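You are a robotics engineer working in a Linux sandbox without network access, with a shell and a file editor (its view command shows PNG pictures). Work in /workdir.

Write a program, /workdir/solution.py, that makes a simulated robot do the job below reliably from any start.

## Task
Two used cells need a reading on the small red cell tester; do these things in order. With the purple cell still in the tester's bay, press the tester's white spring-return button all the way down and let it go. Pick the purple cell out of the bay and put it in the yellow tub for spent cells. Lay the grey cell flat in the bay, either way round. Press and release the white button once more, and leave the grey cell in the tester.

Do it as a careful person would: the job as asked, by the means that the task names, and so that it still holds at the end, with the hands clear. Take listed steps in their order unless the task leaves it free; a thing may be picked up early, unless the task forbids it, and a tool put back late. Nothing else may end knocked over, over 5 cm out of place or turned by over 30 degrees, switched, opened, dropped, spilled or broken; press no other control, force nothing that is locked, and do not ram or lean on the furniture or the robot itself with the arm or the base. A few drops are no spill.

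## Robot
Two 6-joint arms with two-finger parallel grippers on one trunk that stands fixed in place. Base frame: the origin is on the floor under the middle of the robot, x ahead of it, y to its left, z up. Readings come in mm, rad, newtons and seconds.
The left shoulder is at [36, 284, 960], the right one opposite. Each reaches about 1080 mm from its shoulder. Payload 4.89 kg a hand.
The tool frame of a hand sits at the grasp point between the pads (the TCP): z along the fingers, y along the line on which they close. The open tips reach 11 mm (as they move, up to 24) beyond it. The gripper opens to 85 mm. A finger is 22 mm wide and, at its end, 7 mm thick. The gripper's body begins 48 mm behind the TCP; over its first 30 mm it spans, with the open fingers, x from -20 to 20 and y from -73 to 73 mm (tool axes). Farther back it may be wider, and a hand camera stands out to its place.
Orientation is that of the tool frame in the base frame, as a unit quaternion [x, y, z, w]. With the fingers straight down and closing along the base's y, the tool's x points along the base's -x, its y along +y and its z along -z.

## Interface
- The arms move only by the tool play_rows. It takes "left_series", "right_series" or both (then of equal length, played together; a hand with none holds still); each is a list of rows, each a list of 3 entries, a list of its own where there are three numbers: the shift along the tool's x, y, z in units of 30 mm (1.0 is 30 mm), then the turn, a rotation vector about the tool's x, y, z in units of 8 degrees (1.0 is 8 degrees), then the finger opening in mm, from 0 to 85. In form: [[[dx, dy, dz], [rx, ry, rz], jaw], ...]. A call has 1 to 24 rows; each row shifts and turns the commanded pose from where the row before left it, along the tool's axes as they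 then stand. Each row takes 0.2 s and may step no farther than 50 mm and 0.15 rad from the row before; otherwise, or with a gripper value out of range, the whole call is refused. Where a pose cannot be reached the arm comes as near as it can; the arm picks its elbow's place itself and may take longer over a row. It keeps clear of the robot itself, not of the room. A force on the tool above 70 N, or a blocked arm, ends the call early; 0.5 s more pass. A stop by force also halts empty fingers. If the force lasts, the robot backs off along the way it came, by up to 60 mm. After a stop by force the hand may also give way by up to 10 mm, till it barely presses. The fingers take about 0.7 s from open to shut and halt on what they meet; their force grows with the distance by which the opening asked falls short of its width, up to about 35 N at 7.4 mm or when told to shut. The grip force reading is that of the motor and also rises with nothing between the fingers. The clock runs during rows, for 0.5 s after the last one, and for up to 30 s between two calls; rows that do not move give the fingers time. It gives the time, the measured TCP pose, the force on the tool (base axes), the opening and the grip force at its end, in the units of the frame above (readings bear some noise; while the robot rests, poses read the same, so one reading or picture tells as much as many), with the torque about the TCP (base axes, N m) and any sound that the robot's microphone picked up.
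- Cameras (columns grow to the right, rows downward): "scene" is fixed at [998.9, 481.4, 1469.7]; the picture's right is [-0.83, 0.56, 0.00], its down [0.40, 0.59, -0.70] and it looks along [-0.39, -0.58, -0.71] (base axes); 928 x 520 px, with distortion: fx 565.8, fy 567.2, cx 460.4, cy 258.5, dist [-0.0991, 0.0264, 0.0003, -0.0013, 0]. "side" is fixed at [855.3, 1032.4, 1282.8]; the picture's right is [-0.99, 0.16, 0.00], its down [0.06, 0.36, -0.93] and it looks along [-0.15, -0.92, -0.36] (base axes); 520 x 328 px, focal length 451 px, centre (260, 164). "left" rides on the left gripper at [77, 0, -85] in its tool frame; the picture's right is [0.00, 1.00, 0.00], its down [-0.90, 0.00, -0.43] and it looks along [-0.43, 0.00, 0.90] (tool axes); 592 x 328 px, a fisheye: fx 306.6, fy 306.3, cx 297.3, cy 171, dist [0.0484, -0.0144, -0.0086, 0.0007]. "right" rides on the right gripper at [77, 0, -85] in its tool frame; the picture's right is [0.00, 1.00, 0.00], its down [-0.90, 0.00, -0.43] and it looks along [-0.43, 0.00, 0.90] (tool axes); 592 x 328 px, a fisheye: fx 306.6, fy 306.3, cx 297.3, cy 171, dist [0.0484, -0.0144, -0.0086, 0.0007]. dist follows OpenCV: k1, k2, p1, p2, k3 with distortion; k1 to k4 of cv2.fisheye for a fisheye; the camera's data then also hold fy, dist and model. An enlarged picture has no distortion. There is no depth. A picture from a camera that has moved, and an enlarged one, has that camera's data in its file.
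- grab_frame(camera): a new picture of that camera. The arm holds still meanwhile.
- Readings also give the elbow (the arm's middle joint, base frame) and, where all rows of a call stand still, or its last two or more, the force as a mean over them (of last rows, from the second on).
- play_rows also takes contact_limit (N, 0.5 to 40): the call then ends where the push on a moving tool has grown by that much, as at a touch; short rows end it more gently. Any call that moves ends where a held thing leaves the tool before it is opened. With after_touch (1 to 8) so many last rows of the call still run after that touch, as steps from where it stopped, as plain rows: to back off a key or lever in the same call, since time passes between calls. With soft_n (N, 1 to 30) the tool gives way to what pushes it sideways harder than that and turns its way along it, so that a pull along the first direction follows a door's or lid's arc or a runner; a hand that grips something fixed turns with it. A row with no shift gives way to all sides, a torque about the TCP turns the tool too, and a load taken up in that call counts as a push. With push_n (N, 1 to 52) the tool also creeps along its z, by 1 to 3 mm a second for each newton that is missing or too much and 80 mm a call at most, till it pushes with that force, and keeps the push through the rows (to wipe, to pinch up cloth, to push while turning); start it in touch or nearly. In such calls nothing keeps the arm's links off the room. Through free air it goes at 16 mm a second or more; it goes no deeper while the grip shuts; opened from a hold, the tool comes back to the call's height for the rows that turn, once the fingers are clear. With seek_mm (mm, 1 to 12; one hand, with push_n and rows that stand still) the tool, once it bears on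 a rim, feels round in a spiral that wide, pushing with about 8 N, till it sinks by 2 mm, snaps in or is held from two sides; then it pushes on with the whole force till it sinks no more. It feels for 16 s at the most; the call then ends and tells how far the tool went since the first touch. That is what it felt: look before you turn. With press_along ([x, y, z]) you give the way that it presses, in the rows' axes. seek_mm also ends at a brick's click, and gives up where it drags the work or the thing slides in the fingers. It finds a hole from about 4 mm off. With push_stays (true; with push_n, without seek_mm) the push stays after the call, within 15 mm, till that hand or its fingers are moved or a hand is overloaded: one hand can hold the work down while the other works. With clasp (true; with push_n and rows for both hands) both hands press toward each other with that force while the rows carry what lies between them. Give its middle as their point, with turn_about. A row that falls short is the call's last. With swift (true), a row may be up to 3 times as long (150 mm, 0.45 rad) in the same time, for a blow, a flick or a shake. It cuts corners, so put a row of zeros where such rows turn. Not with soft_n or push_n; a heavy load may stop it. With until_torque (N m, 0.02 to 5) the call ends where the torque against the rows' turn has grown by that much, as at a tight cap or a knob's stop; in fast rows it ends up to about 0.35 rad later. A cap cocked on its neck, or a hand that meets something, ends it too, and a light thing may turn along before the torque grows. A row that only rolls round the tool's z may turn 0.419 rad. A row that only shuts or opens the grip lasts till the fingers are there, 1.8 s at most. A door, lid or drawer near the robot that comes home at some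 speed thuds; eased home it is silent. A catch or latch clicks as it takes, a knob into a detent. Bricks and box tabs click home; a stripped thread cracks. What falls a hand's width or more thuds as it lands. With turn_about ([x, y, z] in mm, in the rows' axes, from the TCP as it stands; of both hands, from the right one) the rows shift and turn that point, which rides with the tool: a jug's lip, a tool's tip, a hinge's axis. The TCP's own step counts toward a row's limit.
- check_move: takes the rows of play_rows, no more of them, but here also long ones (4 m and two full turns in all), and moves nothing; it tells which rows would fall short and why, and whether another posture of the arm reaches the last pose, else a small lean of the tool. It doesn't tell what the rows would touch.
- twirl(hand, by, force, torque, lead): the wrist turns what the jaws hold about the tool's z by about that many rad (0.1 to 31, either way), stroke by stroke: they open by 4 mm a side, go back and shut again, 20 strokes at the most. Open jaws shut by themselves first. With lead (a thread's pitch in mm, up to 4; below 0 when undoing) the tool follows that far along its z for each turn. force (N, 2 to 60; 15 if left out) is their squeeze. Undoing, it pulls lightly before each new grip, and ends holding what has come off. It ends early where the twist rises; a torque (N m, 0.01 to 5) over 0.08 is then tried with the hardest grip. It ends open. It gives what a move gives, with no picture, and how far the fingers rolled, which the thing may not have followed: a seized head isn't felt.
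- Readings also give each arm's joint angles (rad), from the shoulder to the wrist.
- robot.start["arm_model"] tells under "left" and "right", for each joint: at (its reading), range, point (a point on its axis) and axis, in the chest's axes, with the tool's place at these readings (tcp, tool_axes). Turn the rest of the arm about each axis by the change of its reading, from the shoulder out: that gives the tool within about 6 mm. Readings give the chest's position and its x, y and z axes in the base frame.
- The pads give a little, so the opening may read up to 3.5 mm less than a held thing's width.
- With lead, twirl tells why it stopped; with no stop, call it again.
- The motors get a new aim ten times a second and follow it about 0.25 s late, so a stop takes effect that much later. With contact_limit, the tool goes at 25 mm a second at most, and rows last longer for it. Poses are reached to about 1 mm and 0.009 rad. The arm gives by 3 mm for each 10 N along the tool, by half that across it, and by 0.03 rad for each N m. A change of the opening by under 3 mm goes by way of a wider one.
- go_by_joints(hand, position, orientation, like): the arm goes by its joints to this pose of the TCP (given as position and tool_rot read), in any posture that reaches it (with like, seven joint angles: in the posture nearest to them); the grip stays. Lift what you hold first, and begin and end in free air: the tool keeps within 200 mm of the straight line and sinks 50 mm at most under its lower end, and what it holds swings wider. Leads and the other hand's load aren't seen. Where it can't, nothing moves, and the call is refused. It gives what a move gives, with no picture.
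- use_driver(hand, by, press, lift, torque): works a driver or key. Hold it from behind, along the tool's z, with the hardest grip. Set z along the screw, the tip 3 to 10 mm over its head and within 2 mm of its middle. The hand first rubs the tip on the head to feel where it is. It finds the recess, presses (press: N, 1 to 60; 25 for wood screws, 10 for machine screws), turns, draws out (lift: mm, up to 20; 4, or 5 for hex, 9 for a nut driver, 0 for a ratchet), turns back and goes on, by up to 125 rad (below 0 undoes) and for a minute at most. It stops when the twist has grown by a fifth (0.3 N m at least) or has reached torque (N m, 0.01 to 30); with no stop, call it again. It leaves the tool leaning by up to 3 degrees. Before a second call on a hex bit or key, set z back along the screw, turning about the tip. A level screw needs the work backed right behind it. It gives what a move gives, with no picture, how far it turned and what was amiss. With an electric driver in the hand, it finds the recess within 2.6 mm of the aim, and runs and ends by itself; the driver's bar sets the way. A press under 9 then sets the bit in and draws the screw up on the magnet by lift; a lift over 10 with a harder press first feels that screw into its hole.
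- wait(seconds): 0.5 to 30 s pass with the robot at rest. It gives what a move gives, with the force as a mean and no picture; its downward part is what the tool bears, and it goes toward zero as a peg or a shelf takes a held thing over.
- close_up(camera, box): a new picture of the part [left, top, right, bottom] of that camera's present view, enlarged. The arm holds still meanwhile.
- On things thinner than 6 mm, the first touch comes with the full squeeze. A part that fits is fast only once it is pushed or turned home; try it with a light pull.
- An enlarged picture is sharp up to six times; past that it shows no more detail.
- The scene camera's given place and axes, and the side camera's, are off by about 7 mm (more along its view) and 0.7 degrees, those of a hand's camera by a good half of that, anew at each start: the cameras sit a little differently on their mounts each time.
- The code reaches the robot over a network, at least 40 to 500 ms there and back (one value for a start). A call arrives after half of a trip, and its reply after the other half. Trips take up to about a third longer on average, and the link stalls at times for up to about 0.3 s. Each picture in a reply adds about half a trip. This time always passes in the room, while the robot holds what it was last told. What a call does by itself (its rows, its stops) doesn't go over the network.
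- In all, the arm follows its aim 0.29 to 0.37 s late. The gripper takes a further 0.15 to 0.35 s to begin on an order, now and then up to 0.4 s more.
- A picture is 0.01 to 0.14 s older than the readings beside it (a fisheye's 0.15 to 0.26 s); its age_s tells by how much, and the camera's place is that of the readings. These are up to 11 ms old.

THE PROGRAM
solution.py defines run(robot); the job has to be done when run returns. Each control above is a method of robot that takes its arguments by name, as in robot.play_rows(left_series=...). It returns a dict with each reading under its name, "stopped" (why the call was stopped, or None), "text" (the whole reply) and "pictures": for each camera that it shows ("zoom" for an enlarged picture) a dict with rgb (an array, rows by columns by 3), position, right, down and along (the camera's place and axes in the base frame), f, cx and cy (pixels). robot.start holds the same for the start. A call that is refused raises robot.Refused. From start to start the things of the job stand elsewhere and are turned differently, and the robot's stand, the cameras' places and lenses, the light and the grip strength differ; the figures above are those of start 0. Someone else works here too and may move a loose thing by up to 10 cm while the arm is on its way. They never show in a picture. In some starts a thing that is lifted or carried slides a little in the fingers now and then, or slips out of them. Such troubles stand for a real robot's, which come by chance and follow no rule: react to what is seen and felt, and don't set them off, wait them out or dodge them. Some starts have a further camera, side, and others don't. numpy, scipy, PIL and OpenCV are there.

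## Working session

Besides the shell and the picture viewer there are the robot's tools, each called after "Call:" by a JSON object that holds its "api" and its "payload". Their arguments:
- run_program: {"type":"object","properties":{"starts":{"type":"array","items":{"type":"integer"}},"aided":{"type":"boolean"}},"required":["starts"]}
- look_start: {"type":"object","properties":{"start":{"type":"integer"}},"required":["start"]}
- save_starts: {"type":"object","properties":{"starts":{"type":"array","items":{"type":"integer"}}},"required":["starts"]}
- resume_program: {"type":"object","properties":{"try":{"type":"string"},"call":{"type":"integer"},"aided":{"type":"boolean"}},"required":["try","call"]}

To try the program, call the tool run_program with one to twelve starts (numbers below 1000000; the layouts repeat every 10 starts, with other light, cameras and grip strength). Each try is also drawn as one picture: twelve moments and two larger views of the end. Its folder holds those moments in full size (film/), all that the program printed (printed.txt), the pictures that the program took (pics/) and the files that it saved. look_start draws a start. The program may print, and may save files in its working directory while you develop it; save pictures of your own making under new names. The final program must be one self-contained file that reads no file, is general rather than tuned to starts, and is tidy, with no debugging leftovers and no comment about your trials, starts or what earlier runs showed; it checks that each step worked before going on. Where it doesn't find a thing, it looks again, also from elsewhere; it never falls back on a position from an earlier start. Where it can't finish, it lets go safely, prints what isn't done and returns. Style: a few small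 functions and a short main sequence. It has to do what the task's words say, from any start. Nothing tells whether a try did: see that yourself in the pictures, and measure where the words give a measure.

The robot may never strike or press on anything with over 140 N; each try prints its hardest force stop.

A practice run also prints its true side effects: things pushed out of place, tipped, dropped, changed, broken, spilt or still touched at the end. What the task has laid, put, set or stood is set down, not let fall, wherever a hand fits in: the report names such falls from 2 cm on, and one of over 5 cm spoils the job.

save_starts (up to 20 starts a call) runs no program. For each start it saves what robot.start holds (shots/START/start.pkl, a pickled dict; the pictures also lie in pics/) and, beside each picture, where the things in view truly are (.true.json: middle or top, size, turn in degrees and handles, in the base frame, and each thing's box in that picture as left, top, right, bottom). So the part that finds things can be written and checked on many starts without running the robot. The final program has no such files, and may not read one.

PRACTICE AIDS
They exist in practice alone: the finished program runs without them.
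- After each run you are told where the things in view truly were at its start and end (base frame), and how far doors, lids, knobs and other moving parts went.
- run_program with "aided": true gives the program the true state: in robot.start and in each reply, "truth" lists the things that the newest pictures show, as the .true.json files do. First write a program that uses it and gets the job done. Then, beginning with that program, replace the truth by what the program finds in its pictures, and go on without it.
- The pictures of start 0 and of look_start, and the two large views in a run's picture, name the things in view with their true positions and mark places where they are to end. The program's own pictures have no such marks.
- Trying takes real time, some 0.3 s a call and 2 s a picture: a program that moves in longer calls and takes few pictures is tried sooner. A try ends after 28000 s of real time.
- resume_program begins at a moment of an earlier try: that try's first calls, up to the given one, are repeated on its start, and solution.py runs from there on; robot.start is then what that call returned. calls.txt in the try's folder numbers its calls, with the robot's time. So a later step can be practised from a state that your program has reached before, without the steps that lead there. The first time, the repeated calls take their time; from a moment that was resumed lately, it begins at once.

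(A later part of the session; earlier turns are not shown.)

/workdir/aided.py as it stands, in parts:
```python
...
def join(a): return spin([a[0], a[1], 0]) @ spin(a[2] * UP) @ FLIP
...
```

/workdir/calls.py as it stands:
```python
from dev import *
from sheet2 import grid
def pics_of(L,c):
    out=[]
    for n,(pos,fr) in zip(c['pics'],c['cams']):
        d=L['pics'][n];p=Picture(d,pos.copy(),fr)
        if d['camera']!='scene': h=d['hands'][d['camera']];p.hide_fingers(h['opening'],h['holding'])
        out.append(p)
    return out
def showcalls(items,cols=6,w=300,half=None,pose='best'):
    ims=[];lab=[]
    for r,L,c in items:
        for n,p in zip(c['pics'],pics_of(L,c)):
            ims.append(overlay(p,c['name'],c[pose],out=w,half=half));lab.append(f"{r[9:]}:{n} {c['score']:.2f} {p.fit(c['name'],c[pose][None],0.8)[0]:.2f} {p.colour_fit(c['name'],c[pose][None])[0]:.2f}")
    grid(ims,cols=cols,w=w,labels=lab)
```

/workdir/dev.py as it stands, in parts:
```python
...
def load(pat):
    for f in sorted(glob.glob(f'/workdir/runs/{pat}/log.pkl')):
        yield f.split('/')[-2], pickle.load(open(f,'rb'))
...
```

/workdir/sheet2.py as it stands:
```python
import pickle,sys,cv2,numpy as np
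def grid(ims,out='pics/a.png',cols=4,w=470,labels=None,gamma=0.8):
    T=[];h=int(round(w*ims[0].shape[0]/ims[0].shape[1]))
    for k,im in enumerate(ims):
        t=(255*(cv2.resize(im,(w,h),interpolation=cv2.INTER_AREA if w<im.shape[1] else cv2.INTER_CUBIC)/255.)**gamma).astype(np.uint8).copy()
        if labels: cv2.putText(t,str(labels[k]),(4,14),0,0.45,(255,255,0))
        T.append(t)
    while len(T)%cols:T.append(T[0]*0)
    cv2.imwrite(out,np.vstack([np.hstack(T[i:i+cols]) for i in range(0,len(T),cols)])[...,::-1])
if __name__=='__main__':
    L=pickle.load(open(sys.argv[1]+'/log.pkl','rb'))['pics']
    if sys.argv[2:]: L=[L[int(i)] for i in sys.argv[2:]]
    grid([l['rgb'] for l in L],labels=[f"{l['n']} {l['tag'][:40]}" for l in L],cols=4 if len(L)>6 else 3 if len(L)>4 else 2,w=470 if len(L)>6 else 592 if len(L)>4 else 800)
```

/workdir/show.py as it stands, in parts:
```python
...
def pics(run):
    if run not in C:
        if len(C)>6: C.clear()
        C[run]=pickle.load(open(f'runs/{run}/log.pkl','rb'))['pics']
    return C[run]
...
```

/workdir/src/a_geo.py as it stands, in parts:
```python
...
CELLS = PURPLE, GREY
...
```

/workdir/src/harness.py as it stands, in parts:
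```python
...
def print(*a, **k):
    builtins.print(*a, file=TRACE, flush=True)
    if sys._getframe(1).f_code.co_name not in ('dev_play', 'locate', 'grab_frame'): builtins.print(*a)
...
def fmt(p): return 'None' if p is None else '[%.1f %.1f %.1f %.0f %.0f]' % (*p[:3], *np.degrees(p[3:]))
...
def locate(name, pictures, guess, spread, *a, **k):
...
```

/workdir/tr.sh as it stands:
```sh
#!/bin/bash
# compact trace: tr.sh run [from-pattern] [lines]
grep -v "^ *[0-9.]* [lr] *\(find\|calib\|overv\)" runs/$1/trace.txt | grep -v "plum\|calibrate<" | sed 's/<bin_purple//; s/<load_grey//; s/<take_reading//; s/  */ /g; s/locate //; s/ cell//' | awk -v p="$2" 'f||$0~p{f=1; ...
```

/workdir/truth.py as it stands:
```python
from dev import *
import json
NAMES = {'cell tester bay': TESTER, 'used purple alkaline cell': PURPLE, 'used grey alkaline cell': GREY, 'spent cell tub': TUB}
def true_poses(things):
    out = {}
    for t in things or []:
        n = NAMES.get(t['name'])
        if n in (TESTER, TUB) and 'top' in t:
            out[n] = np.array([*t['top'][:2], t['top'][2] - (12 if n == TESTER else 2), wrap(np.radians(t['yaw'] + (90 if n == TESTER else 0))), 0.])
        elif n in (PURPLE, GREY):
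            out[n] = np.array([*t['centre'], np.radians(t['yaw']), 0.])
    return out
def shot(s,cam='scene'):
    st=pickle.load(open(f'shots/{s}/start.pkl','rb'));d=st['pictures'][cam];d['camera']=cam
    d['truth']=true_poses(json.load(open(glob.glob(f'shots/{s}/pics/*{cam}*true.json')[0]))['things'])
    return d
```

View /workdir/pics/b.png

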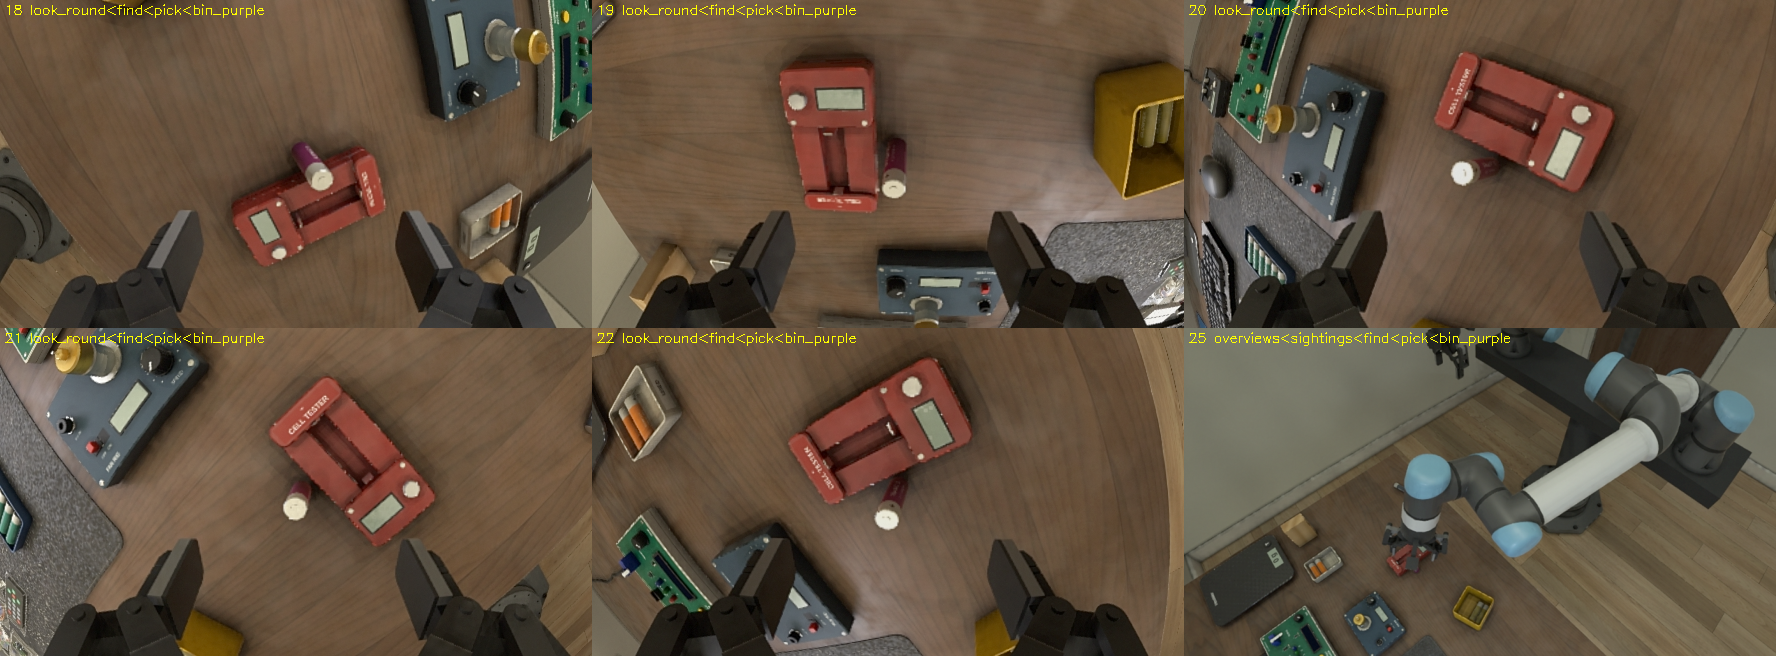

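View /workdir/pics/a.png

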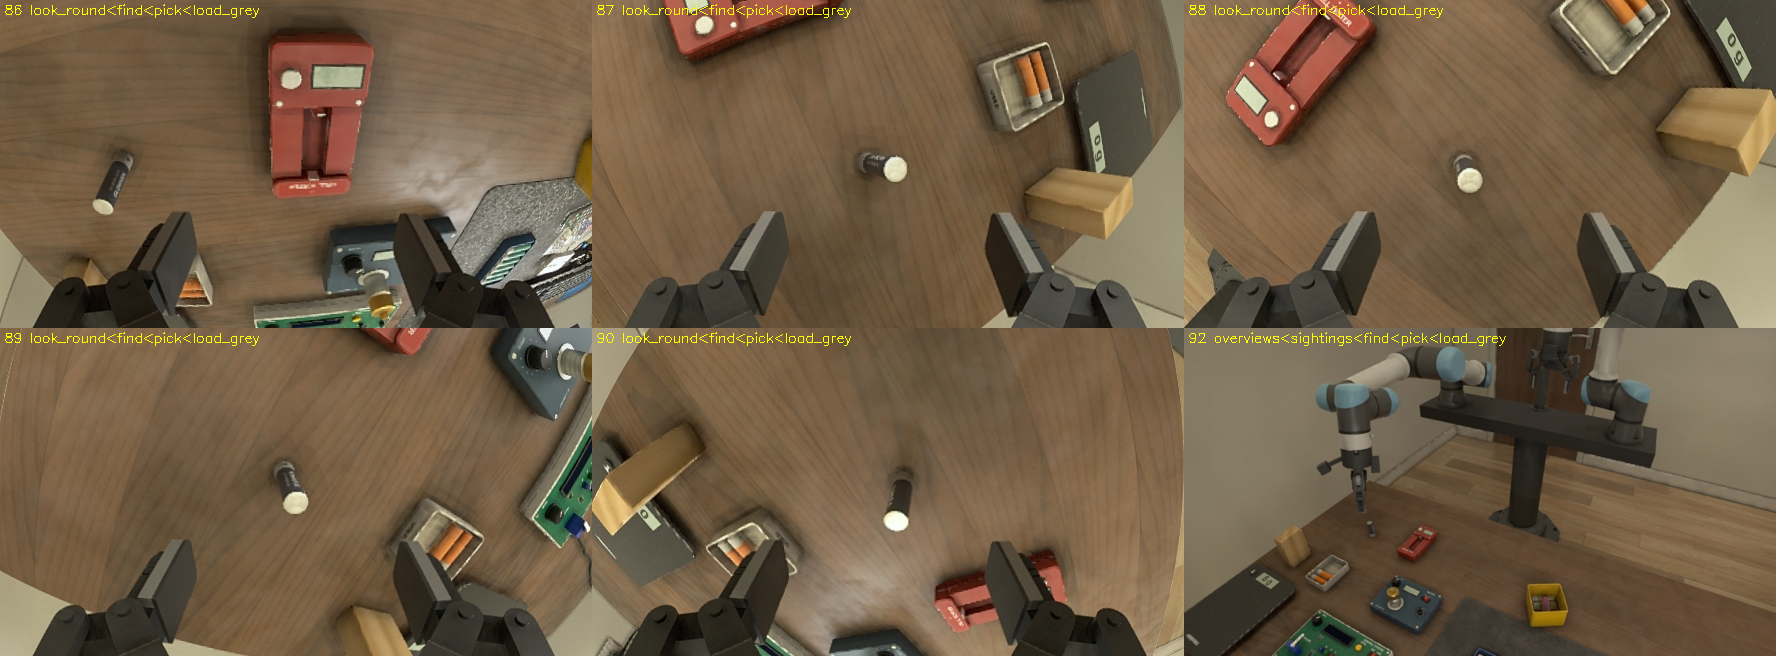

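```bash
cd /workdir; ./tr.sh 019_start64 "forced drop lay_in_bay" 200 | grep -v "look_round\|tester \[" | head -24; echo; ./tr.sh 019_start60 "forced drop" 300 | grep  "confirm<\|purple.*find<pick \[" | grep -v look_round| head -14;  ./tr.sh 019_start64 "forced drop" 300 | grep  "purple.*confirm<\|purple.*find<pick \[" | grep -v look_round| head -14; ./tr.sh 019_start61 "forced drop lay_in_bay 11" 300 | grep -v look_round | head -50
```

```text
forced drop lay_in_bay 5 of 6
 399.6 r over<hover<lay_in_bay [978.7 0.1 820.5] F [ 0.1 0.1 -0.1] w 0.0 
Setback: the slipped out of the fingers
 truth: grey [1025.0 6.0 770.0 -2 41] pic 48
 grey [48, 49, 50] offset_in_bay<grey_lies_flat None truth [1025.0 6.0 770.0 -2 41] 0.01
 grey [53, 54, 57] find<pick [1024.2 5.8 770.0 -2 -33] truth [1025.0 6.0 770.0 -2 41] 0.59
 467.1 r over<hover<pick [1032.5 3.3 819.3] F [ 0.2 -0. 0.1] w 24.0 
 469.7 r hover<pick [1033.3 2.6 795.5] F [-0.1 -0.1 -0.2] w 24.0 
 grey [58] confirm<pick None truth [1025.0 6.0 770.0 -2 41] 0.16
Setback: the grey is no longer where it was
 472.2 r over<rise [1033.4 2.7 820.1] F [0.1 0. 0.1] w 24.0 
 grey [59, 60, 61] offset_in_bay<grey_lies_flat None truth [1025.0 6.0 770.0 -2 41] 0.00
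 grey [64, 65, 68] find<pick [1024.2 5.9 770.0 -2 -33] truth [1025.0 6.0 770.0 -2 41] 0.62
 534.3 r over<hover<pick [1032.5 3.3 820.2] F [ 0.2 0.1 -0. ] w 24.1 
 537.1 r hover<pick [1033.2 2.5 794.6] F [ 0.1 -0.2 0.1] w 24.1 
 grey [69] confirm<pick None truth [1025.0 6.0 770.0 -2 41] 0.16
Setback: the grey is no longer where it was
 539.7 r over<rise [1033.2 2.7 820.6] F [-0. 0. -0.] w 24.1 
 grey [70, 71, 72] offset_in_bay<grey_lies_flat None truth [1025.0 6.0 770.0 -2 41] 0.01
 grey [75, 76, 79] find<pick [1024.0 5.8 770.4 -2 -33] truth [1025.0 6.0 770.0 -2 41] 0.63
 602.5 r over<hover<pick [1032.1 2.9 819.7] F [ 0.1 -0.1 0.1] w 24.4 
 605.3 r hover<pick [1032.6 2.6 796.5] F [-0. 0.3 -0.1] w 24.4 
 grey [80] confirm<pick None truth [1025.0 6.0 770.0 -2 41] 0.17
Setback: the grey is no longer where it was

 purple [23, 24, 25] find<pick [804.3 137.8 757.4 -141 0] truth [804.0 137.0 757.0 -141 145] 0.83
 purple [27, 28, 29] find<pick [794.3 129.0 757.9 -145 -1] truth [794.0 129.0 757.0 -144 135] 0.82
 purple [30, 31, 32] find<pick [785.5 116.9 757.9 -145 -0] truth [785.0 117.0 757.0 -144 68] 0.79
 purple [33] confirm<pick None truth [785.0 117.0 757.0 -144 68] 0.28
 purple [37, 38, 39] find<pick [785.4 116.7 757.7 -145 1] truth [785.0 117.0 757.0 -144 68] 0.81
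 purple [40] confirm<pick None truth [785.0 117.0 757.0 -144 68] 0.29
 purple [44, 45, 46] find<pick [785.6 116.7 757.3 -145 0] truth [785.0 117.0 757.0 -144 68] 0.82
 purple [47] confirm<pick [787.5 117.1 755.9 -147 0] truth [785.0 117.0 757.0 -144 68] 0.39
 purple [53, 54, 55] find<pick [787.5 135.2 757.5 -150 1] truth [787.0 135.0 757.0 -150 76] 0.85
 purple [57, 58, 59] find<pick [782.0 125.5 757.3 -150 1] truth [782.0 125.0 757.0 -150 0] 0.83
 purple [61, 62, 63] find<pick [774.8 119.6 757.7 -149 1] truth [775.0 119.0 757.0 -149 90] 0.82
 purple [64] confirm<pick None truth [775.0 119.0 757.0 -149 90] 0.24
 purple [68, 69, 70] find<pick [775.2 119.0 759.4 -151 -3] truth [775.0 119.0 757.0 -149 90] 0.62
 purple [71, 72, 73] find<pick [769.3 107.9 757.4 -150 0] truth [769.0 108.0 757.0 -149 158] 0.83
 purple [18, 19, 20] find<pick [954.3 65.5 758.3 95 -1] truth [955.0 66.0 757.0 95 151] 0.84
 purple [21] confirm<pick [954.4 68.0 758.9 95 -1] truth [955.0 66.0 757.0 95 151] 0.84
 purple [25, 26, 27] find<pick [925.7 217.8 757.5 155 -1] truth [926.0 218.0 757.0 154 124] 0.82
 purple [28] confirm<pick None truth [856.0 195.0 757.0 -136 80] 0.00
 purple [33, 34, 35] find<pick [856.0 194.9 758.5 -135 -1] truth [856.0 195.0 757.0 -136 80] 0.88
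 purple [36] confirm<pick [856.5 195.4 757.0 -136 -1] truth [856.0 195.0 757.0 -136 80] 0.71
forced drop lay_in_bay 11 of 12
 580.9 r over<hover<lay_in_bay [926.5 -48.5 821. ] F [-0.2 0.1 -0.1] w 0.0 
Setback: the slipped out of the fingers
 truth: grey [899.0 -58.0 776.0 -72 156] pic 70
 tester [70, 71, 72] find<offset_in_bay<grey_lies_flat [912.5 -50.2 750.2 -0 0] truth [912.0 -50.0 750.0 0 0] 0.69
 grey [70, 71, 72] offset_in_bay<grey_lies_flat [898.8 -58.0 776.1 -73 0] truth [899.0 -58.0 776.0 -72 156] 0.73
 grey [73, 74, 75] find<pick [898.4 -58.1 776.6 -72 -0] truth [899.0 -58.0 776.0 -72 156] 0.76
 627.3 r over<hover<pick [899.6 -68.5 820.1] F [ 0. -0.1 0. ] w 24.6 
 629.6 r hover<pick [900.4 -68.2 807.8] F [ 0.1 -0.2 0.2] w 24.6 
 grey [76] confirm<pick [899.0 -58.8 775.5 -72 -0] truth [899.0 -58.0 776.0 -72 156] 0.82
 632.6 r pick [901.3 -67.8 790.4] F [ 0.3 -0.1 -0.3] w 24.6 
 635.5 r pick [900.2 -67.3 773.6] F [-0.3 0.3 0.9] w 24.0 stopped in row 11 
 637.2 r grip<pick [900.2 -67.3 773.5] F [0. 0.2 0.1] w 14.3 
 639.6 r over<rise<pick [899.7 -67.8 820.1] F [ 0.2 -0.1 -0.4] w 14.3 
 643.1 r over<hover<lay_in_bay [929.5 -50.1 820. ] F [ 0. 0. -0.2] w 14.3 
 645.9 r hover<lay_in_bay [928.7 -48.7 794.9] F [-0.2 0.3 -0.3] w 14.3 
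 truth: grey [919.0 -49.0 795.0 -1 144] pic 77
 tester [77] confirm<lay_in_bay [912.2 -49.9 749.1 0 0] truth [911.0 -51.0 750.0 0 0] 0.82
 649.9 r lay_in_bay [928.2 -50.8 778. ] F [-0.3 -1.1 0.6] w 14.3 stopped in row 15 
 652.1 r nudge<slide_home<lay_in_bay [927.8 -50. 777.7] F [-0.9 -0.2 3.4] w 14.3 
 654.2 r nudge<slide_home<lay_in_bay [928.1 -50. 777.7] F [-2.9 0. 8.1] w 14.3 
 656.4 r nudge<slide_home<lay_in_bay [928. -50. 777.3] F [-3.3 0. 12.3] w 14.3 
 658.5 r nudge<slide_home<lay_in_bay [927.4 -50. 777.1] F [-0.1 -0. 12.1] w 14.3 
 660.7 r nudge<slide_home<lay_in_bay [925.1 -50.2 776.5] F [ 1.6 -0.2 10.3] w 14.3 
 662.9 r nudge<slide_home<lay_in_bay [923.4 -50.3 776.4] F [ 1.4 0.9 10.5] w 14.3 
 665.0 r nudge<slide_home<lay_in_bay [922.1 -50.4 775.8] F [ 1.3 -0.3 9.7] w 14.3 
 667.1 r nudge<slide_home<lay_in_bay [921.3 -50.5 775.9] F [4. 0.1 9.4] w 14.3 
 669.3 r nudge<slide_home<lay_in_bay [916.7 -50.4 769.9] F [ 1.1 -0.1 2.4] w 14.3 
 671.5 r nudge<slide_home<lay_in_bay [915.1 -50.8 768.6] F [ 1.7 -0.9 2.7] w 14.3 
 673.2 r grip<lay_in_bay [914.3 -49.4 768.1] F [0.9 0.4 2.7] w 23.6 
 675.8 r over<rise<lay_in_bay [913.4 -51. 820.3] F [ 0.1 -0. -0.1] w 24.0 
 677.7 r over<hover<poke [924.1 -50.2 819.5] F [-0.3 -0. 0.2] w 0.0 
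 679.7 r hover<poke [922.7 -50. 811.4] F [0.2 0.1 0.2] w 0.0 
 truth: grey [906.0 -51.0 771.0 0 153] pic 78
 truth: tester [905.0 -51.0 750.0 0 0] pic 78
 tester [78] confirm<poke None truth [905.0 -51.0 750.0 0 0] 0.24
Setback: the tester is no longer where it was
 681.9 r over<rise [922.5 -50.1 820.7] F [0.1 0.4 0. ] w 0.0 
 tester [79, 80, 81] find<offset_in_bay<grey_lies_flat [905.7 -51.1 750.2 -0 0] truth [905.0 -51.0 750.0 0 0] 0.70
 grey [79, 80, 81] offset_in_bay<grey_lies_flat [904.6 -50.8 772.3 0 1] truth [906.0 -51.0 771.0 0 153] 0.74
 grey [82, 83, 84] find<pick [904.7 -50.9 772.3 0 0] truth [906.0 -51.0 771.0 0 153] 0.73
 724.3 r over<hover<pick [913. -51.6 821.2] F [ 0.1 0. -0.2] w 23.5 
 726.6 r hover<pick [916. -50.4 802.8] F [ 0.1 -0.1 0. ] w 23.5 
 grey [85] confirm<pick [904.8 -50.5 772.3 0 0] truth [906.0 -51.0 771.0 0 153] 0.82
 729.7 r pick [914.9 -51.1 785.7] F [-0.2 -0.1 -0.3] w 23.5 
 732.6 r pick [913.3 -50.4 769.4] F [-0. -2.9 2.8] w 23.5 stopped in row 12 
 734.6 r grip<pick [913.3 -50.4 769.8] F [0.2 0.3 1. ] w 14.2 
 737.2 r over<rise<pick [913.2 -49.7 819.4] F [-0.1 0.2 -1. ] w 14.2 
 739.1 r over<hover<lay_in_bay [921.5 -52.3 820.7] F [ 0.4 -0. -0.6] w 14.2 
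 741.9 r hover<lay_in_bay [921.4 -50.3 793.6] F [-0.2 0.3 -1.2] w 14.2 
```

```bash
cd /workdir; cat > /tmp/v1.py <<'E'
import sys; sys.path.insert(0,'/workdir')
from calls import *
it=[]
for r,L in load('019_start6[04]'):
    for c in L['calls']:
        if c['tag'].startswith('confirm') and ((r.endswith('60') and c['pics'][0] in (33,47,64)) or (r.endswith('64') and c['pics'][0] in (58,))): it.append((r,L,c))
        if r.endswith('64') and c['pics']==[53,54,57]: it.append((r,L,c))
showcalls(it,cols=4,w=420,half=150)
E
python3 /tmp/v1.py; ./tr.sh 019_start61 "741.9" 300 | grep -v look_round | head -50
```

```text
 741.9 r hover<lay_in_bay [921.4 -50.3 793.6] F [-0.2 0.3 -1.2] w 14.2 
 truth: grey [914.0 -50.0 793.0 0 147] pic 86
 truth: tester [916.0 -51.0 771.0 0 0] pic 86
 tester [86] confirm<lay_in_bay None truth [916.0 -51.0 771.0 0 0] 0.01
Setback: the tester is no longer where it was
 744.7 r over<rise [921.8 -51. 820.5] F [-0.2 -0.1 -1.1] w 14.2 
 746.6 r over<hover<put_back [914.8 -50.9 820. ] F [-0.3 -0.1 -1. ] w 14.2 
 749.2 r hover<put_back [914.3 -50.2 797.8] F [ 0. -0.1 -1.2] w 14.2 
 753.9 r put_back [916.4 -50.8 770. ] F [-0.7 0.6 -0.9] w 14.2 stopped in row 20 
 755.7 r grip<put_back [916.5 -50.8 770.2] F [-0.1 -0.3 -0.2] w 23.4 
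 758.2 r over<rise<put_back [916. -50.4 820. ] F [-0.1 0.2 0.2] w 23.4 
 truth: grey [909.0 -51.0 770.0 1 152] pic 87
 truth: tester [908.0 -51.0 750.0 1 0] pic 87
 tester [87, 88, 89] find<offset_in_bay<grey_lies_flat [908.6 -51.4 750.2 0 0] truth [908.0 -51.0 750.0 1 0] 0.70
 grey [87, 88, 89] offset_in_bay<grey_lies_flat [908.4 -51.2 771.2 1 -1] truth [909.0 -51.0 770.0 1 152] 0.72
 780.5 r over<hover<poke [917.5 -52.1 820. ] F [ 0.2 -0.1 0. ] w 0.0 
 782.5 r hover<poke [919.1 -51.1 812. ] F [-0.1 -0.1 -0.1] w 0.0 
 tester [90] confirm<poke [909.3 -51.2 749.6 0 0] truth [908.0 -51.0 750.0 1 0] 0.82
 785.5 r poke [919.1 -51. 786.8] F [ 0.4 -0.1 0.2] w 0.0 
 790.1 r poke [919.2 -50.8 775.5] F [ 0.5 -0.3 1.8] w 0.0 stopped in row 20 
 792.4 r over<rise [918.2 -51.1 819.1] F [ 0. -0.2 -0. ] w 0.0 
 tester [91, 92, 93] find<offset_in_bay<grey_lies_flat [908.8 -51.4 750.2 0 0] truth [908.0 -51.0 750.0 1 0] 0.70
 grey [91, 92, 93] offset_in_bay<grey_lies_flat [908.2 -51.2 770.8 1 -1] truth [909.0 -51.0 769.0 1 152] 0.73
 tester [94, 95, 96] find<offset_in_bay [908.5 -51.3 750.2 0 0] truth [908.0 -51.0 750.0 1 0] 0.71
 grey [94, 95, 96] offset_in_bay [908.0 -50.9 770.6 1 -1] truth [909.0 -51.0 769.0 1 152] 0.74
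 836.2 r over<hover<poke [859.7 -68. 819.5] F [ 0. -0.2 0. ] w 0.3 
 838.0 r hover<poke [860.2 -68.7 812.1] F [ 0.2 0.1 -0.3] w 0.3 
 tester [97] confirm<poke [909.9 -51.5 748.9 0 0] truth [908.0 -51.0 750.0 1 0] 0.76
 840.9 r poke [858.4 -68.1 789.3] F [ 0.1 0.1 -0.1] w 0.3 
 844.9 r poke [859.1 -68.1 774.3] F [-0.1 1.1 0.6] w 0.3 stopped in row 17 click
 847.2 r over<rise [859.2 -68.7 819.2] F [-0.1 0.1 -0.1] w 0.3 
 851.2 r park [ 700.1 -344. 1001.1] F [-0.5 -0.5 0. ] w 85.2 
Done.
```

View /workdir/pics/a.png

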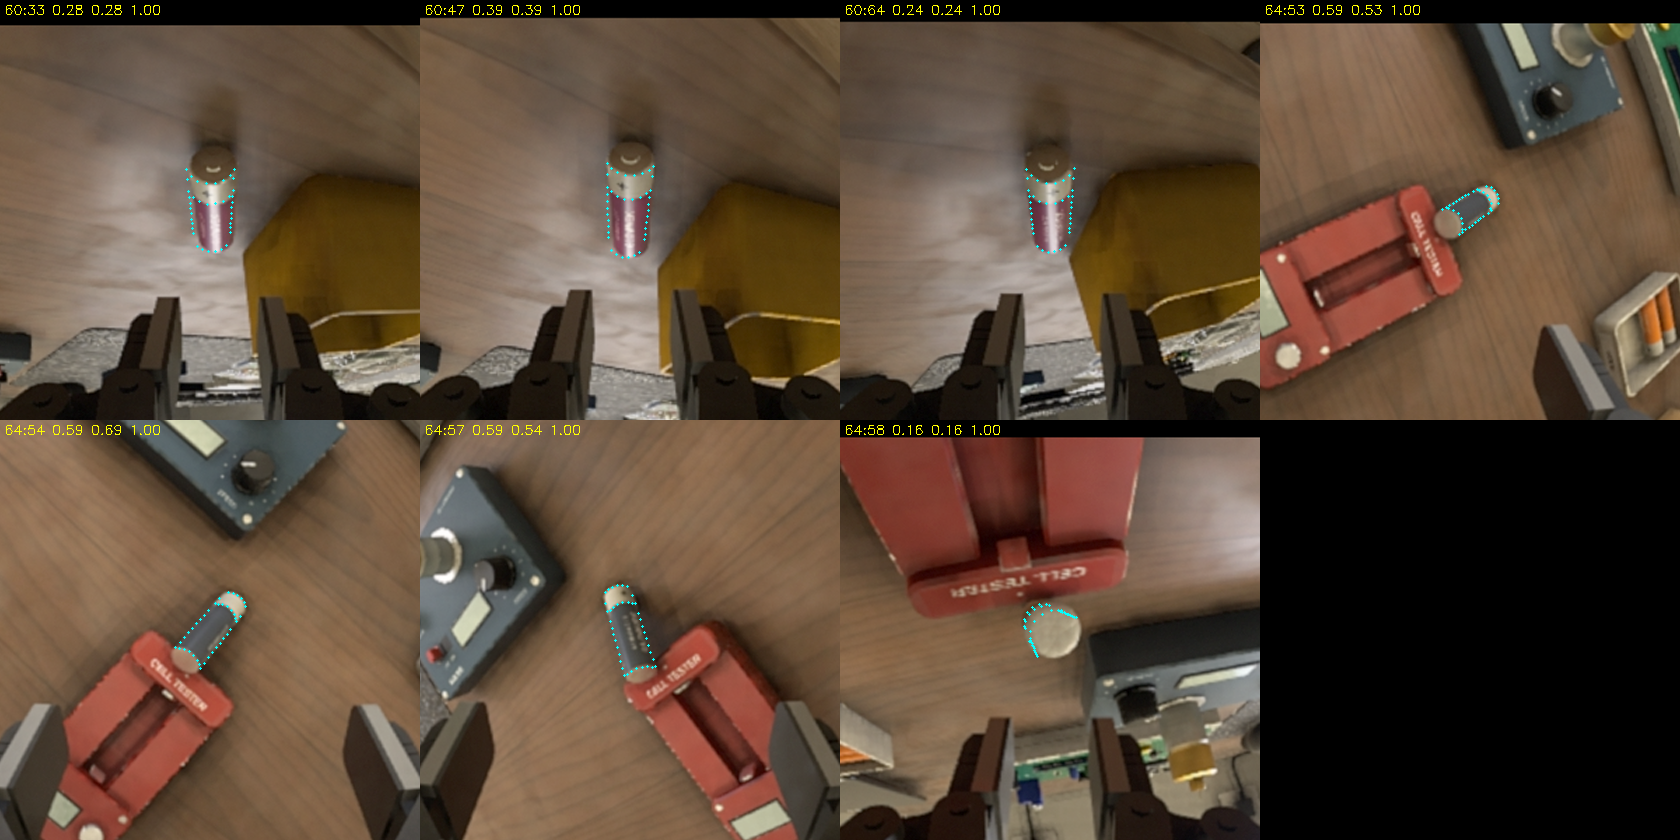

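```bash
cd /workdir; cat redo.py; cat absent.py; cat > /tmp/v2.py <<'E'
import sys; sys.path.insert(0,'/workdir')
from calls import *
for r,L in load('019_start6[478]'):
    seen=0; pics=[]
    for c in L['calls']:
        t=c['truth']
        if c['name'] in CELLS and t is not None and c['tag'].startswith('look_round') and (abs(t[2]-775)<1 and abs(t[4]-np.pi/2)<.02 or r.endswith('64') and t[0]==1025) and seen<9:
            seen+=1; P=pics_of(L,c); pics+=P
            g=c['guess']; out=[]
            for pit,sp in ((0,0.3),(0,np.pi/2),(np.pi/2,0),(-np.pi/2,0)):
                g=np.r_[g[:2],770 if sp else 775,0,pit]
                p=locate(c['name'],P,g,[*c['spread'][:2],13*(sp>0),np.pi*(sp>0),sp],0); out.append(f'{fmt(p)} {locate.score:.2f}')
            print(r[-2:],c['pics'],fmt(t)[:18],' | '.join(out))
            name=c['name'];tt=t
    p=locate(name,pics[:3],np.r_[tt[:3]+[8,-8,-5],0,0],[25,25,25,np.pi,np.pi/2],0);print('  3:',fmt(p),locate.score)
E
OMP_NUM_THREADS=1 python3 /tmp/v2.py
```

```text
# statistics of logged locate calls; with 'redo' they are computed anew with the present source
from calls import *
from multiprocessing import Pool
def kind(c):
    t=c['tag'].split('<')[0]
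    return t+str(len(c['pics']))
def one(f):
    L=pickle.load(open(f,'rb'));out=[]
    for c in L['calls']:
        if ONLY and c['name'] not in ONLY: continue
        if KINDS and kind(c) not in KINDS: continue
        if 'redo' in sys.argv:
            locate(c['name'],pics_of(L,c),c['guess'],c['spread']);c['best'],c['score']=locate.best,locate.score
        t,b=c['truth'],c['best'];err=np.full(5,np.nan)
        inside=t is not None and np.all(np.abs(t[:2]-c['guess'][:2])<=np.array(c['spread'][:2])+2)
        if t is not None:
            per=np.pi/2 if c['name']==TUB else 2*np.pi
            err=np.r_[b[:3]-t[:3],np.degrees((b[3]-t[3]+per/2)%per-per/2),np.degrees(b[4])]
            if c['name'] in CELLS: err[:3]=err[:3]@axes(np.r_[t[:4],0])
        d=L['pics'][c['pics'][0]];H='H' if d['camera']!='scene' and d['hands'][d['camera']]['holding'] else ''
        out.append(dict(run=f.split('/')[-2],pics=c['pics'],name=c['name'],kind=kind(c)+H+('' if inside else '-absent'),err=err,score=c['score']))
    return out
ONLY=[n for n in (TESTER,TUB,PURPLE,GREY) if n.split()[0] in sys.argv]
KINDS=[a for a in sys.argv[2:] if a[-1].isdigit()]
if __name__=='__main__':
    files=sorted(sum([glob.glob(f'/workdir/runs/{p}/log.pkl') for p in sys.argv[1].split(',')],[]))
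    R=sum(Pool(2).map(one,files,1),[]);pickle.dump(R,open('redo.pkl','wb'))
    for key in sorted({(r['name'],r['kind']) for r in R}):
        Q=[r for r in R if (r['name'],r['kind'])==key];E=np.array([r['err'] for r in Q]);S=np.array([r['score'] for r in Q])
        if 'absent' in key[1]: print(f'{key[0][:6]:6s} {key[1]:22s} n={len(Q):3d} score max {S.max():.2f}');continue
        print(f'{key[0][:6]:6s} {key[1]:15s} n={len(Q):3d} {S.min():.2f} {np.median(S):.2f} mean',E.mean(0).round(1),'max',np.abs(E).max(0).round(1))
# whole-view searches on many pictures: true hits and best false hits
from truth import *
from multiprocessing import Pool
def one(job):
    tag,d=job;p=mk(d);out=[]
    for name in NAMES_:
        cell=name in CELLS
        g=np.array([880,0,750+20*cell,0,0.]);sp=[220,520,13*cell,np.pi,0]
        t=d['truth'].get(name);t0=time.time()
        locate(name,[p],g,sp);b=locate.best
        ok=t is not None and np.linalg.norm(np.cross(b[:3]-t[:3],(t[:3]-p.position)/np.linalg.norm(t[:3]-p.position)))<25
        out.append(dict(tag=tag,name=name,ok=ok,score=locate.score,best=b,truth=t,time=time.time()-t0,im=overlay(p,name,b,out=200),imt=overlay(p,name,t,out=200) if t is not None else None))
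    return out
NAMES_=[n for n in (TESTER,TUB,PURPLE,GREY) if n.split()[0] in sys.argv]
if __name__=='__main__':
    if 'scene' in sys.argv: J=[(s,shot(s)) for s in range(40)]
    else: J=[((r,d['n']),d) for r,L in load(sys.argv[1]) for d in L['pics'][1::3] if d['camera']!='scene']
    R=sum(Pool(2).map(one,J,1),[]);pickle.dump(R,open('absent.pkl','wb'))
    for n in NAMES_:
        print(n,'t %.1f'%np.mean([r['time'] for r in R if r['name']==n]))
        for ok in(True,False): print('  ',ok,np.sort([r['score'] for r in R if r['name']==n and r['ok']==ok]).round(2))
64 [51] [1025.0 6.0 770.0  [1028.5 17.0 757.0 158.4 11.5] 0.46 | [1028.4 16.8 757.0 158.5 11.3] 0.46 | [1018.4 7.8 775.0 0.0 90.0] 0.21 | [1052.9 10.8 775.0 0.0 -90.0] 0.04
64 [52] [1025.0 6.0 770.0  [1077.9 34.0 757.2 10.8 -3.9] 0.25 | [1069.8 32.2 759.9 10.4 3.8] 0.22 | [1108.7 27.3 775.0 0.0 90.0] 0.13 | [1039.2 21.9 775.0 0.0 -90.0] 0.08
64 [53] [1025.0 6.0 770.0  [1022.5 4.6 765.6 2.3 -17.2] 0.51 | [1020.7 5.2 769.4 -178.2 22.5] 0.56 | [1030.9 7.1 775.0 0.0 90.0] 0.27 | [1028.0 5.4 775.0 0.0 -90.0] 0.22
64 [54] [1025.0 6.0 770.0  [1023.4 5.4 765.4 0.8 -17.2] 0.65 | [1023.3 6.1 773.0 -1.7 -33.4] 0.70 | [1039.2 6.6 775.0 0.0 90.0] 0.24 | [1016.0 7.1 775.0 0.0 -90.0] 0.26
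64 [55] [1025.0 6.0 770.0  [1026.4 5.2 767.0 -173.5 17.2] 0.42 | [1018.8 5.9 773.0 -177.9 27.1] 0.47 | [1020.9 8.1 775.0 0.0 90.0] 0.14 | [1029.6 5.3 775.0 0.0 -90.0] 0.10
64 [56] [1025.0 6.0 770.0  [1034.9 19.1 757.0 155.9 17.2] 0.35 | [1031.8 21.8 757.1 176.4 30.3] 0.35 | [1017.5 1.2 775.0 0.0 90.0] 0.11 | [1060.4 16.7 775.0 0.0 -90.0] 0.08
64 [57] [1025.0 6.0 770.0  [1024.0 8.3 766.4 -13.3 -17.2] 0.56 | [1027.5 13.2 757.0 -5.4 -28.7] 0.58 | [1014.6 9.0 775.0 0.0 90.0] 0.18 | [1028.0 11.5 775.0 0.0 -90.0] 0.04
64 [62] [1025.0 6.0 770.0  [1026.2 11.9 763.1 -18.2 -17.2] 0.43 | [1026.4 12.2 762.8 -18.3 -16.9] 0.43 | [1017.3 9.1 775.0 0.0 90.0] 0.20 | [1142.9 48.5 775.0 0.0 -90.0] 0.04
64 [63] [1025.0 6.0 770.0  [1042.9 108.2 782.9 118.7 12.4] 0.26 | [1042.8 107.9 783.0 117.1 11.6] 0.26 | [1114.4 26.9 775.0 0.0 90.0] 0.20 | [1110.3 67.8 775.0 0.0 -90.0] 0.11
  3: [1015.6 6.0 775.5 -180.0 31.2] 0.3448632074439007
67 [18] [959.0 92.0 775.0  [959.3 92.4 773.2 -76.0 -14.6] 0.49 | [961.1 84.8 759.7 -137.5 88.0] 0.65 | [958.9 92.6 775.0 0.0 90.0] 0.63 | [958.1 97.7 775.0 0.0 -90.0] 0.05
67 [19] [959.0 92.0 775.0  [958.4 92.2 777.3 -4.8 -9.0] 0.36 | [962.7 91.7 779.1 -1.5 77.2] 0.42 | [961.0 92.7 775.0 0.0 90.0] 0.27 | [950.4 92.9 775.0 0.0 -90.0] 0.03
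67 [20] [959.0 92.0 775.0  [952.2 79.9 783.0 54.2 15.4] 0.09 | [965.0 96.0 769.4 133.4 85.8] 0.14 | [965.9 95.8 775.0 0.0 90.0] 0.10 | [975.7 104.2 775.0 0.0 -90.0] 0.02
67 [21] [959.0 92.0 775.0  [966.5 80.4 780.8 120.9 4.2] 0.17 | [960.0 91.5 777.5 -126.3 89.3] 0.45 | [959.6 91.9 775.0 0.0 90.0] 0.45 | [955.8 100.2 775.0 0.0 -90.0] 0.03
67 [22] [959.0 92.0 775.0  [966.6 96.1 761.0 51.1 -14.0] 0.18 | [973.7 105.4 757.0 46.5 77.3] 0.22 | [966.3 97.9 775.0 0.0 90.0] 0.19 | [975.1 105.1 775.0 0.0 -90.0] 0.02
67 [23] [959.0 92.0 775.0  [967.6 83.5 757.1 -46.6 0.0] 0.51 | [963.9 86.3 762.9 72.5 89.2] 0.58 | [958.6 92.3 775.0 0.0 90.0] 0.53 | [954.9 96.8 775.0 0.0 -90.0] 0.04
67 [24] [959.0 92.0 775.0  [960.3 93.7 759.2 -108.5 17.2] 0.31 | [959.0 90.9 770.2 -175.5 89.4] 0.63 | [959.4 92.4 775.0 0.0 90.0] 0.62 | [958.5 89.3 775.0 0.0 -90.0] 0.09
67 [29] [959.0 92.0 775.0  [959.8 89.8 768.0 -82.9 -17.0] 0.47 | [959.7 89.0 767.5 179.5 88.9] 0.64 | [959.0 92.7 775.0 0.0 90.0] 0.63 | [958.5 97.0 775.0 0.0 -90.0] 0.05
67 [30] [959.0 92.0 775.0  [970.4 91.1 760.0 -5.8 0.9] 0.35 | [963.2 91.6 777.7 -2.5 75.6] 0.36 | [969.2 91.2 775.0 0.0 90.0] 0.30 | [952.6 92.2 775.0 0.0 -90.0] 0.03
  3: [959.1 92.7 777.1 90.8 88.7] 0.30850662816549845
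68 [85] [977.0 -137.0 775. [1071.2 84.1 772.1 10.4 17.2] 0.31 | [1078.1 93.8 764.7 -4.6 31.3] 0.33 | [1067.0 21.6 775.0 0.0 90.0] 0.14 | [911.9 3.3 775.0 0.0 -90.0] 0.03
68 [86] [977.0 -137.0 775. [985.1 -141.9 768.9 -38.4 9.4] 0.51 | [983.8 -141.1 772.4 -40.1 62.5] 0.67 | [986.2 -141.9 775.0 0.0 90.0] 0.41 | [977.9 -134.9 775.0 0.0 -90.0] 0.27
68 [87] [977.0 -137.0 775. [976.6 -135.9 760.3 -40.1 17.2] 0.33 | [981.2 -140.1 770.6 -39.2 81.0] 0.43 | [981.5 -140.3 775.0 0.0 90.0] 0.39 | [978.9 -137.1 775.0 0.0 -90.0] 0.12
68 [88] [977.0 -137.0 775. [982.0 -123.8 783.0 -109.0 17.1] 0.16 | [977.3 -138.2 777.8 -113.3 85.1] 0.42 | [976.5 -139.6 775.0 0.0 90.0] 0.37 | [977.6 -137.6 775.0 0.0 -90.0] 0.32
68 [89] [977.0 -137.0 775. [973.9 -134.1 769.6 -41.9 17.2] 0.40 | [980.9 -140.3 772.1 -42.7 80.1] 0.49 | [982.1 -141.2 775.0 0.0 90.0] 0.43 | [978.8 -137.5 775.0 0.0 -90.0] 0.22
68 [90] [977.0 -137.0 775. [981.5 -136.5 765.3 59.8 13.4] 0.30 | [990.2 -121.9 758.9 61.9 87.1] 0.38 | [983.2 -130.4 775.0 0.0 90.0] 0.33 | [1000.3 -111.3 775.0 0.0 -90.0] 0.11
68 [91] [977.0 -137.0 775. [978.5 -136.6 757.8 113.0 17.2] 0.17 | [976.4 -133.6 782.7 -87.2 81.7] 0.30 | [974.4 -129.9 775.0 0.0 90.0] 0.21 | [969.4 -116.4 775.0 0.0 -90.0] 0.04
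68 [93] [977.0 -137.0 775. [980.7 -125.8 758.6 83.0 -5.0] 0.29 | [981.3 -117.0 757.0 71.3 86.7] 0.35 | [979.2 -129.2 775.0 0.0 90.0] 0.30 | [1083.7 -113.9 775.0 0.0 -90.0] 0.05
68 [94] [977.0 -137.0 775. [989.5 -133.6 757.0 12.4 5.0] 0.41 | [994.0 -132.6 757.0 12.3 67.4] 0.51 | [986.8 -134.7 775.0 0.0 90.0] 0.41 | [996.6 -43.9 775.0 0.0 -90.0] 0.17
  3: [979.8 -138.4 783.4 166.1 86.2] 0.3201366342948666
```

```bash
cd /workdir; ./tr.sh 019_start63 "forced drop lay" 60 | grep -v "tester \[" | head -24; ./tr.sh 019_start65 "forced drop lay" 300 | grep -v "tester \[\|look_round\|offset_in" | head -40; python3 - <<'E'
import pickle
L=pickle.load(open('/workdir/runs/019_start63/log.pkl','rb'))['pics']
print([(l['n'],l['camera']) for l in L if 'overv' in l['tag']][:7])
L=pickle.load(open('/workdir/runs/019_start65/log.pkl','rb'))['pics']
print([(l['n'],l['tag'][:20]) for l in L][-8:])
E
```

```text
forced drop lay_in_bay 4 of 6
 296.9 l over<hover<lay_in_bay [977.9 1.4 821. ] F [ 0.1 0.1 -0. ] w 0.1 
Setback: the slipped out of the fingers
 306.6 l look_round<find<offset_in_bay<grey_lies_flat [948.2 24.4 837.8] F [-0. -0.1 -0.2] w 84.8 
 truth: grey [957.0 569.0 757.0 178 25] pic 32
 312.9 l look_round<find<offset_in_bay<grey_lies_flat [924.5 7.9 833.3] F [ 0. -0.1 -0. ] w 84.8 
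 319.0 l look_round<find<offset_in_bay<grey_lies_flat [929.7 17. 831.4] F [-0.1 0. 0. ] w 84.8 
 grey [32, 33, 34] offset_in_bay<grey_lies_flat None truth [957.0 569.0 757.0 178 25] 0.00
 331.0 l look_round<find<pick [958.8 25.4 836.9] F [-0. -0. 0.] w 84.8 
 grey [35] look_round<find<pick None truth [957.0 569.0 757.0 178 25] 0.26
 337.3 l look_round<find<pick [936.5 10.8 831.9] F [ 0.1 0. -0.1] w 84.8 
 grey [36] look_round<find<pick None truth [957.0 569.0 757.0 178 25] 0.27
 343.7 l look_round<find<pick [944.6 18.8 832.2] F [ 0. 0.2 -0.2] w 84.8 
 grey [37] look_round<find<pick None truth [957.0 569.0 757.0 178 25] 0.32
 grey [38] sightings<find<pick None truth [957.0 569.0 757.0 178 25] 0.33
 grey [39] sightings<find<pick None truth [957.0 569.0 757.0 178 25] 0.40
 grey [40] sightings<find<pick None truth [957.0 569.0 757.0 178 25] 0.35
 grey [41] sightings<find<pick None truth [957.0 569.0 757.0 178 25] 0.29
 grey [42] sightings<find<pick None truth [957.0 569.0 757.0 178 25] 0.36
Setback: the grey is nowhere to be seen
 390.7 l look_round<find<offset_in_bay<grey_lies_flat [947.8 23.9 837.3] F [-0.2 -0.2 0.2] w 84.8 
 397.1 l look_round<find<offset_in_bay<grey_lies_flat [923.7 8.9 835. ] F [-0. 0. -0.1] w 84.8 
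 403.2 l look_round<find<offset_in_bay<grey_lies_flat [929.8 17. 830.9] F [-0.2 0.4 0.2] w 84.8 
 grey [43, 44, 45] offset_in_bay<grey_lies_flat None truth [957.0 569.0 757.0 178 25] 0.01
forced drop lay_in_bay 10 of 11
 223.3 r over<hover<lay_in_bay [979.8 -0.9 821.5] F [-0.1 0. -0. ] w 0.1 
Setback: the slipped out of the fingers
 truth: grey [1041.0 38.0 757.0 10 38] pic 25
 grey [28, 29, 30] find<pick [1039.9 38.3 757.8 11 -0] truth [1041.0 38.0 757.0 10 38] 0.72
Setback: the lies where the fingers cannot get at it
 277.2 r park<take_hand [ 513.2 -215.6 1027.6] F [-0.4 -0.4 0. ] w 84.9 
 grey [34, 35, 36] find<pick [1039.9 38.6 758.7 10 -1] truth [1041.0 38.0 757.0 10 38] 0.74
 323.4 l over<hover<pick [1048.7 45.9 819.3] F [ 0. 0.1 -0. ] w 24.5 
 326.6 l hover<pick [1050.5 43.4 789.4] F [0.1 0. 0. ] w 24.5 
 grey [37] confirm<pick [1041.2 39.4 757.3 10 -1] truth [1041.0 38.0 757.0 10 38] 0.70
 330.2 l pick [1048.1 44.4 772.6] F [ 0.1 -0. -0.1] w 24.5 
 333.6 l pick [1050. 40.9 754.1] F [0.1 0.5 1. ] w 24.5 stopped in row 13 
 335.7 l grip<pick [1050.1 40.8 754.2] F [ 0.1 -0.1 0.1] w 14.2 
 338.7 l over<rise<pick [1047.1 42.3 820.7] F [-0.3 0. -0.4] w 14.2 
forced drop lay_in_bay 1 of 3
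 338.7 l over<hover<lay_in_bay [977.7 1.2 820.4] F [-0. 0. -0.] w 0.0 
Setback: the slipped out of the fingers
 truth: grey [1083.0 9.0 757.0 165 2] pic 38
 grey [41, 42, 43] find<pick [1082.5 9.0 758.9 165 -3] truth [1083.0 9.0 757.0 165 2] 0.54
Setback: the lies where the fingers cannot get at it
 grey [48, 49, 50] find<pick [1082.3 9.4 758.6 165 -1] truth [1083.0 9.0 757.0 165 2] 0.65
Setback: the lies where the fingers cannot get at it
 grey [54, 55, 56] find<pick [1082.3 9.4 757.2 167 2] truth [1083.0 9.0 757.0 165 2] 0.52
Setback: the lies where the fingers cannot get at it
 grey [60, 61, 62] find<pick [1081.2 9.3 759.1 166 1] truth [1083.0 9.0 757.0 165 2] 0.56
Setback: the lies where the fingers cannot get at it
 grey [66, 67, 68] find<pick [1082.4 9.2 758.4 164 -1] truth [1083.0 9.0 757.0 165 2] 0.55
Setback: the lies where the fingers cannot get at it
 grey [72, 73, 74] find<pick [1082.2 9.2 758.5 165 -1] truth [1083.0 9.0 757.0 165 2] 0.59
Setback: the lies where the fingers cannot get at it
 627.3 l park [ 614.8 289.7 1087.5] F [-0.4 0.4 0. ] w 85.4 
Not done: lay the grey in the bay; press the button with the grey cell in the bay
[(38, 'scene'), (39, 'left'), (40, 'left'), (41, 'left'), (42, 'left'), (49, 'scene'), (50, 'left')]
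[(67, 'look_round<find<pick'), (68, 'look_round<find<pick'), (69, 'look_round<find<offs'), (70, 'look_round<find<offs'), (71, 'look_round<find<offs'), (72, 'look_round<find<pick'), (73, 'look_round<find<pick'), (74, 'look_round<find<pick')]
```

```bash
cd /workdir; python3 - <<'E'
import pickle,cv2
from sheet2 import grid
L=pickle.load(open('/workdir/runs/019_start63/log.pkl','rb'))['pics']
M=pickle.load(open('/workdir/runs/019_start65/log.pkl','rb'))['pics']
grid([L[i]['rgb'] for i in (38,39,40,41,42)]+[M[73]['rgb']],cols=3,w=620)
E
```

```text
(no output)
```

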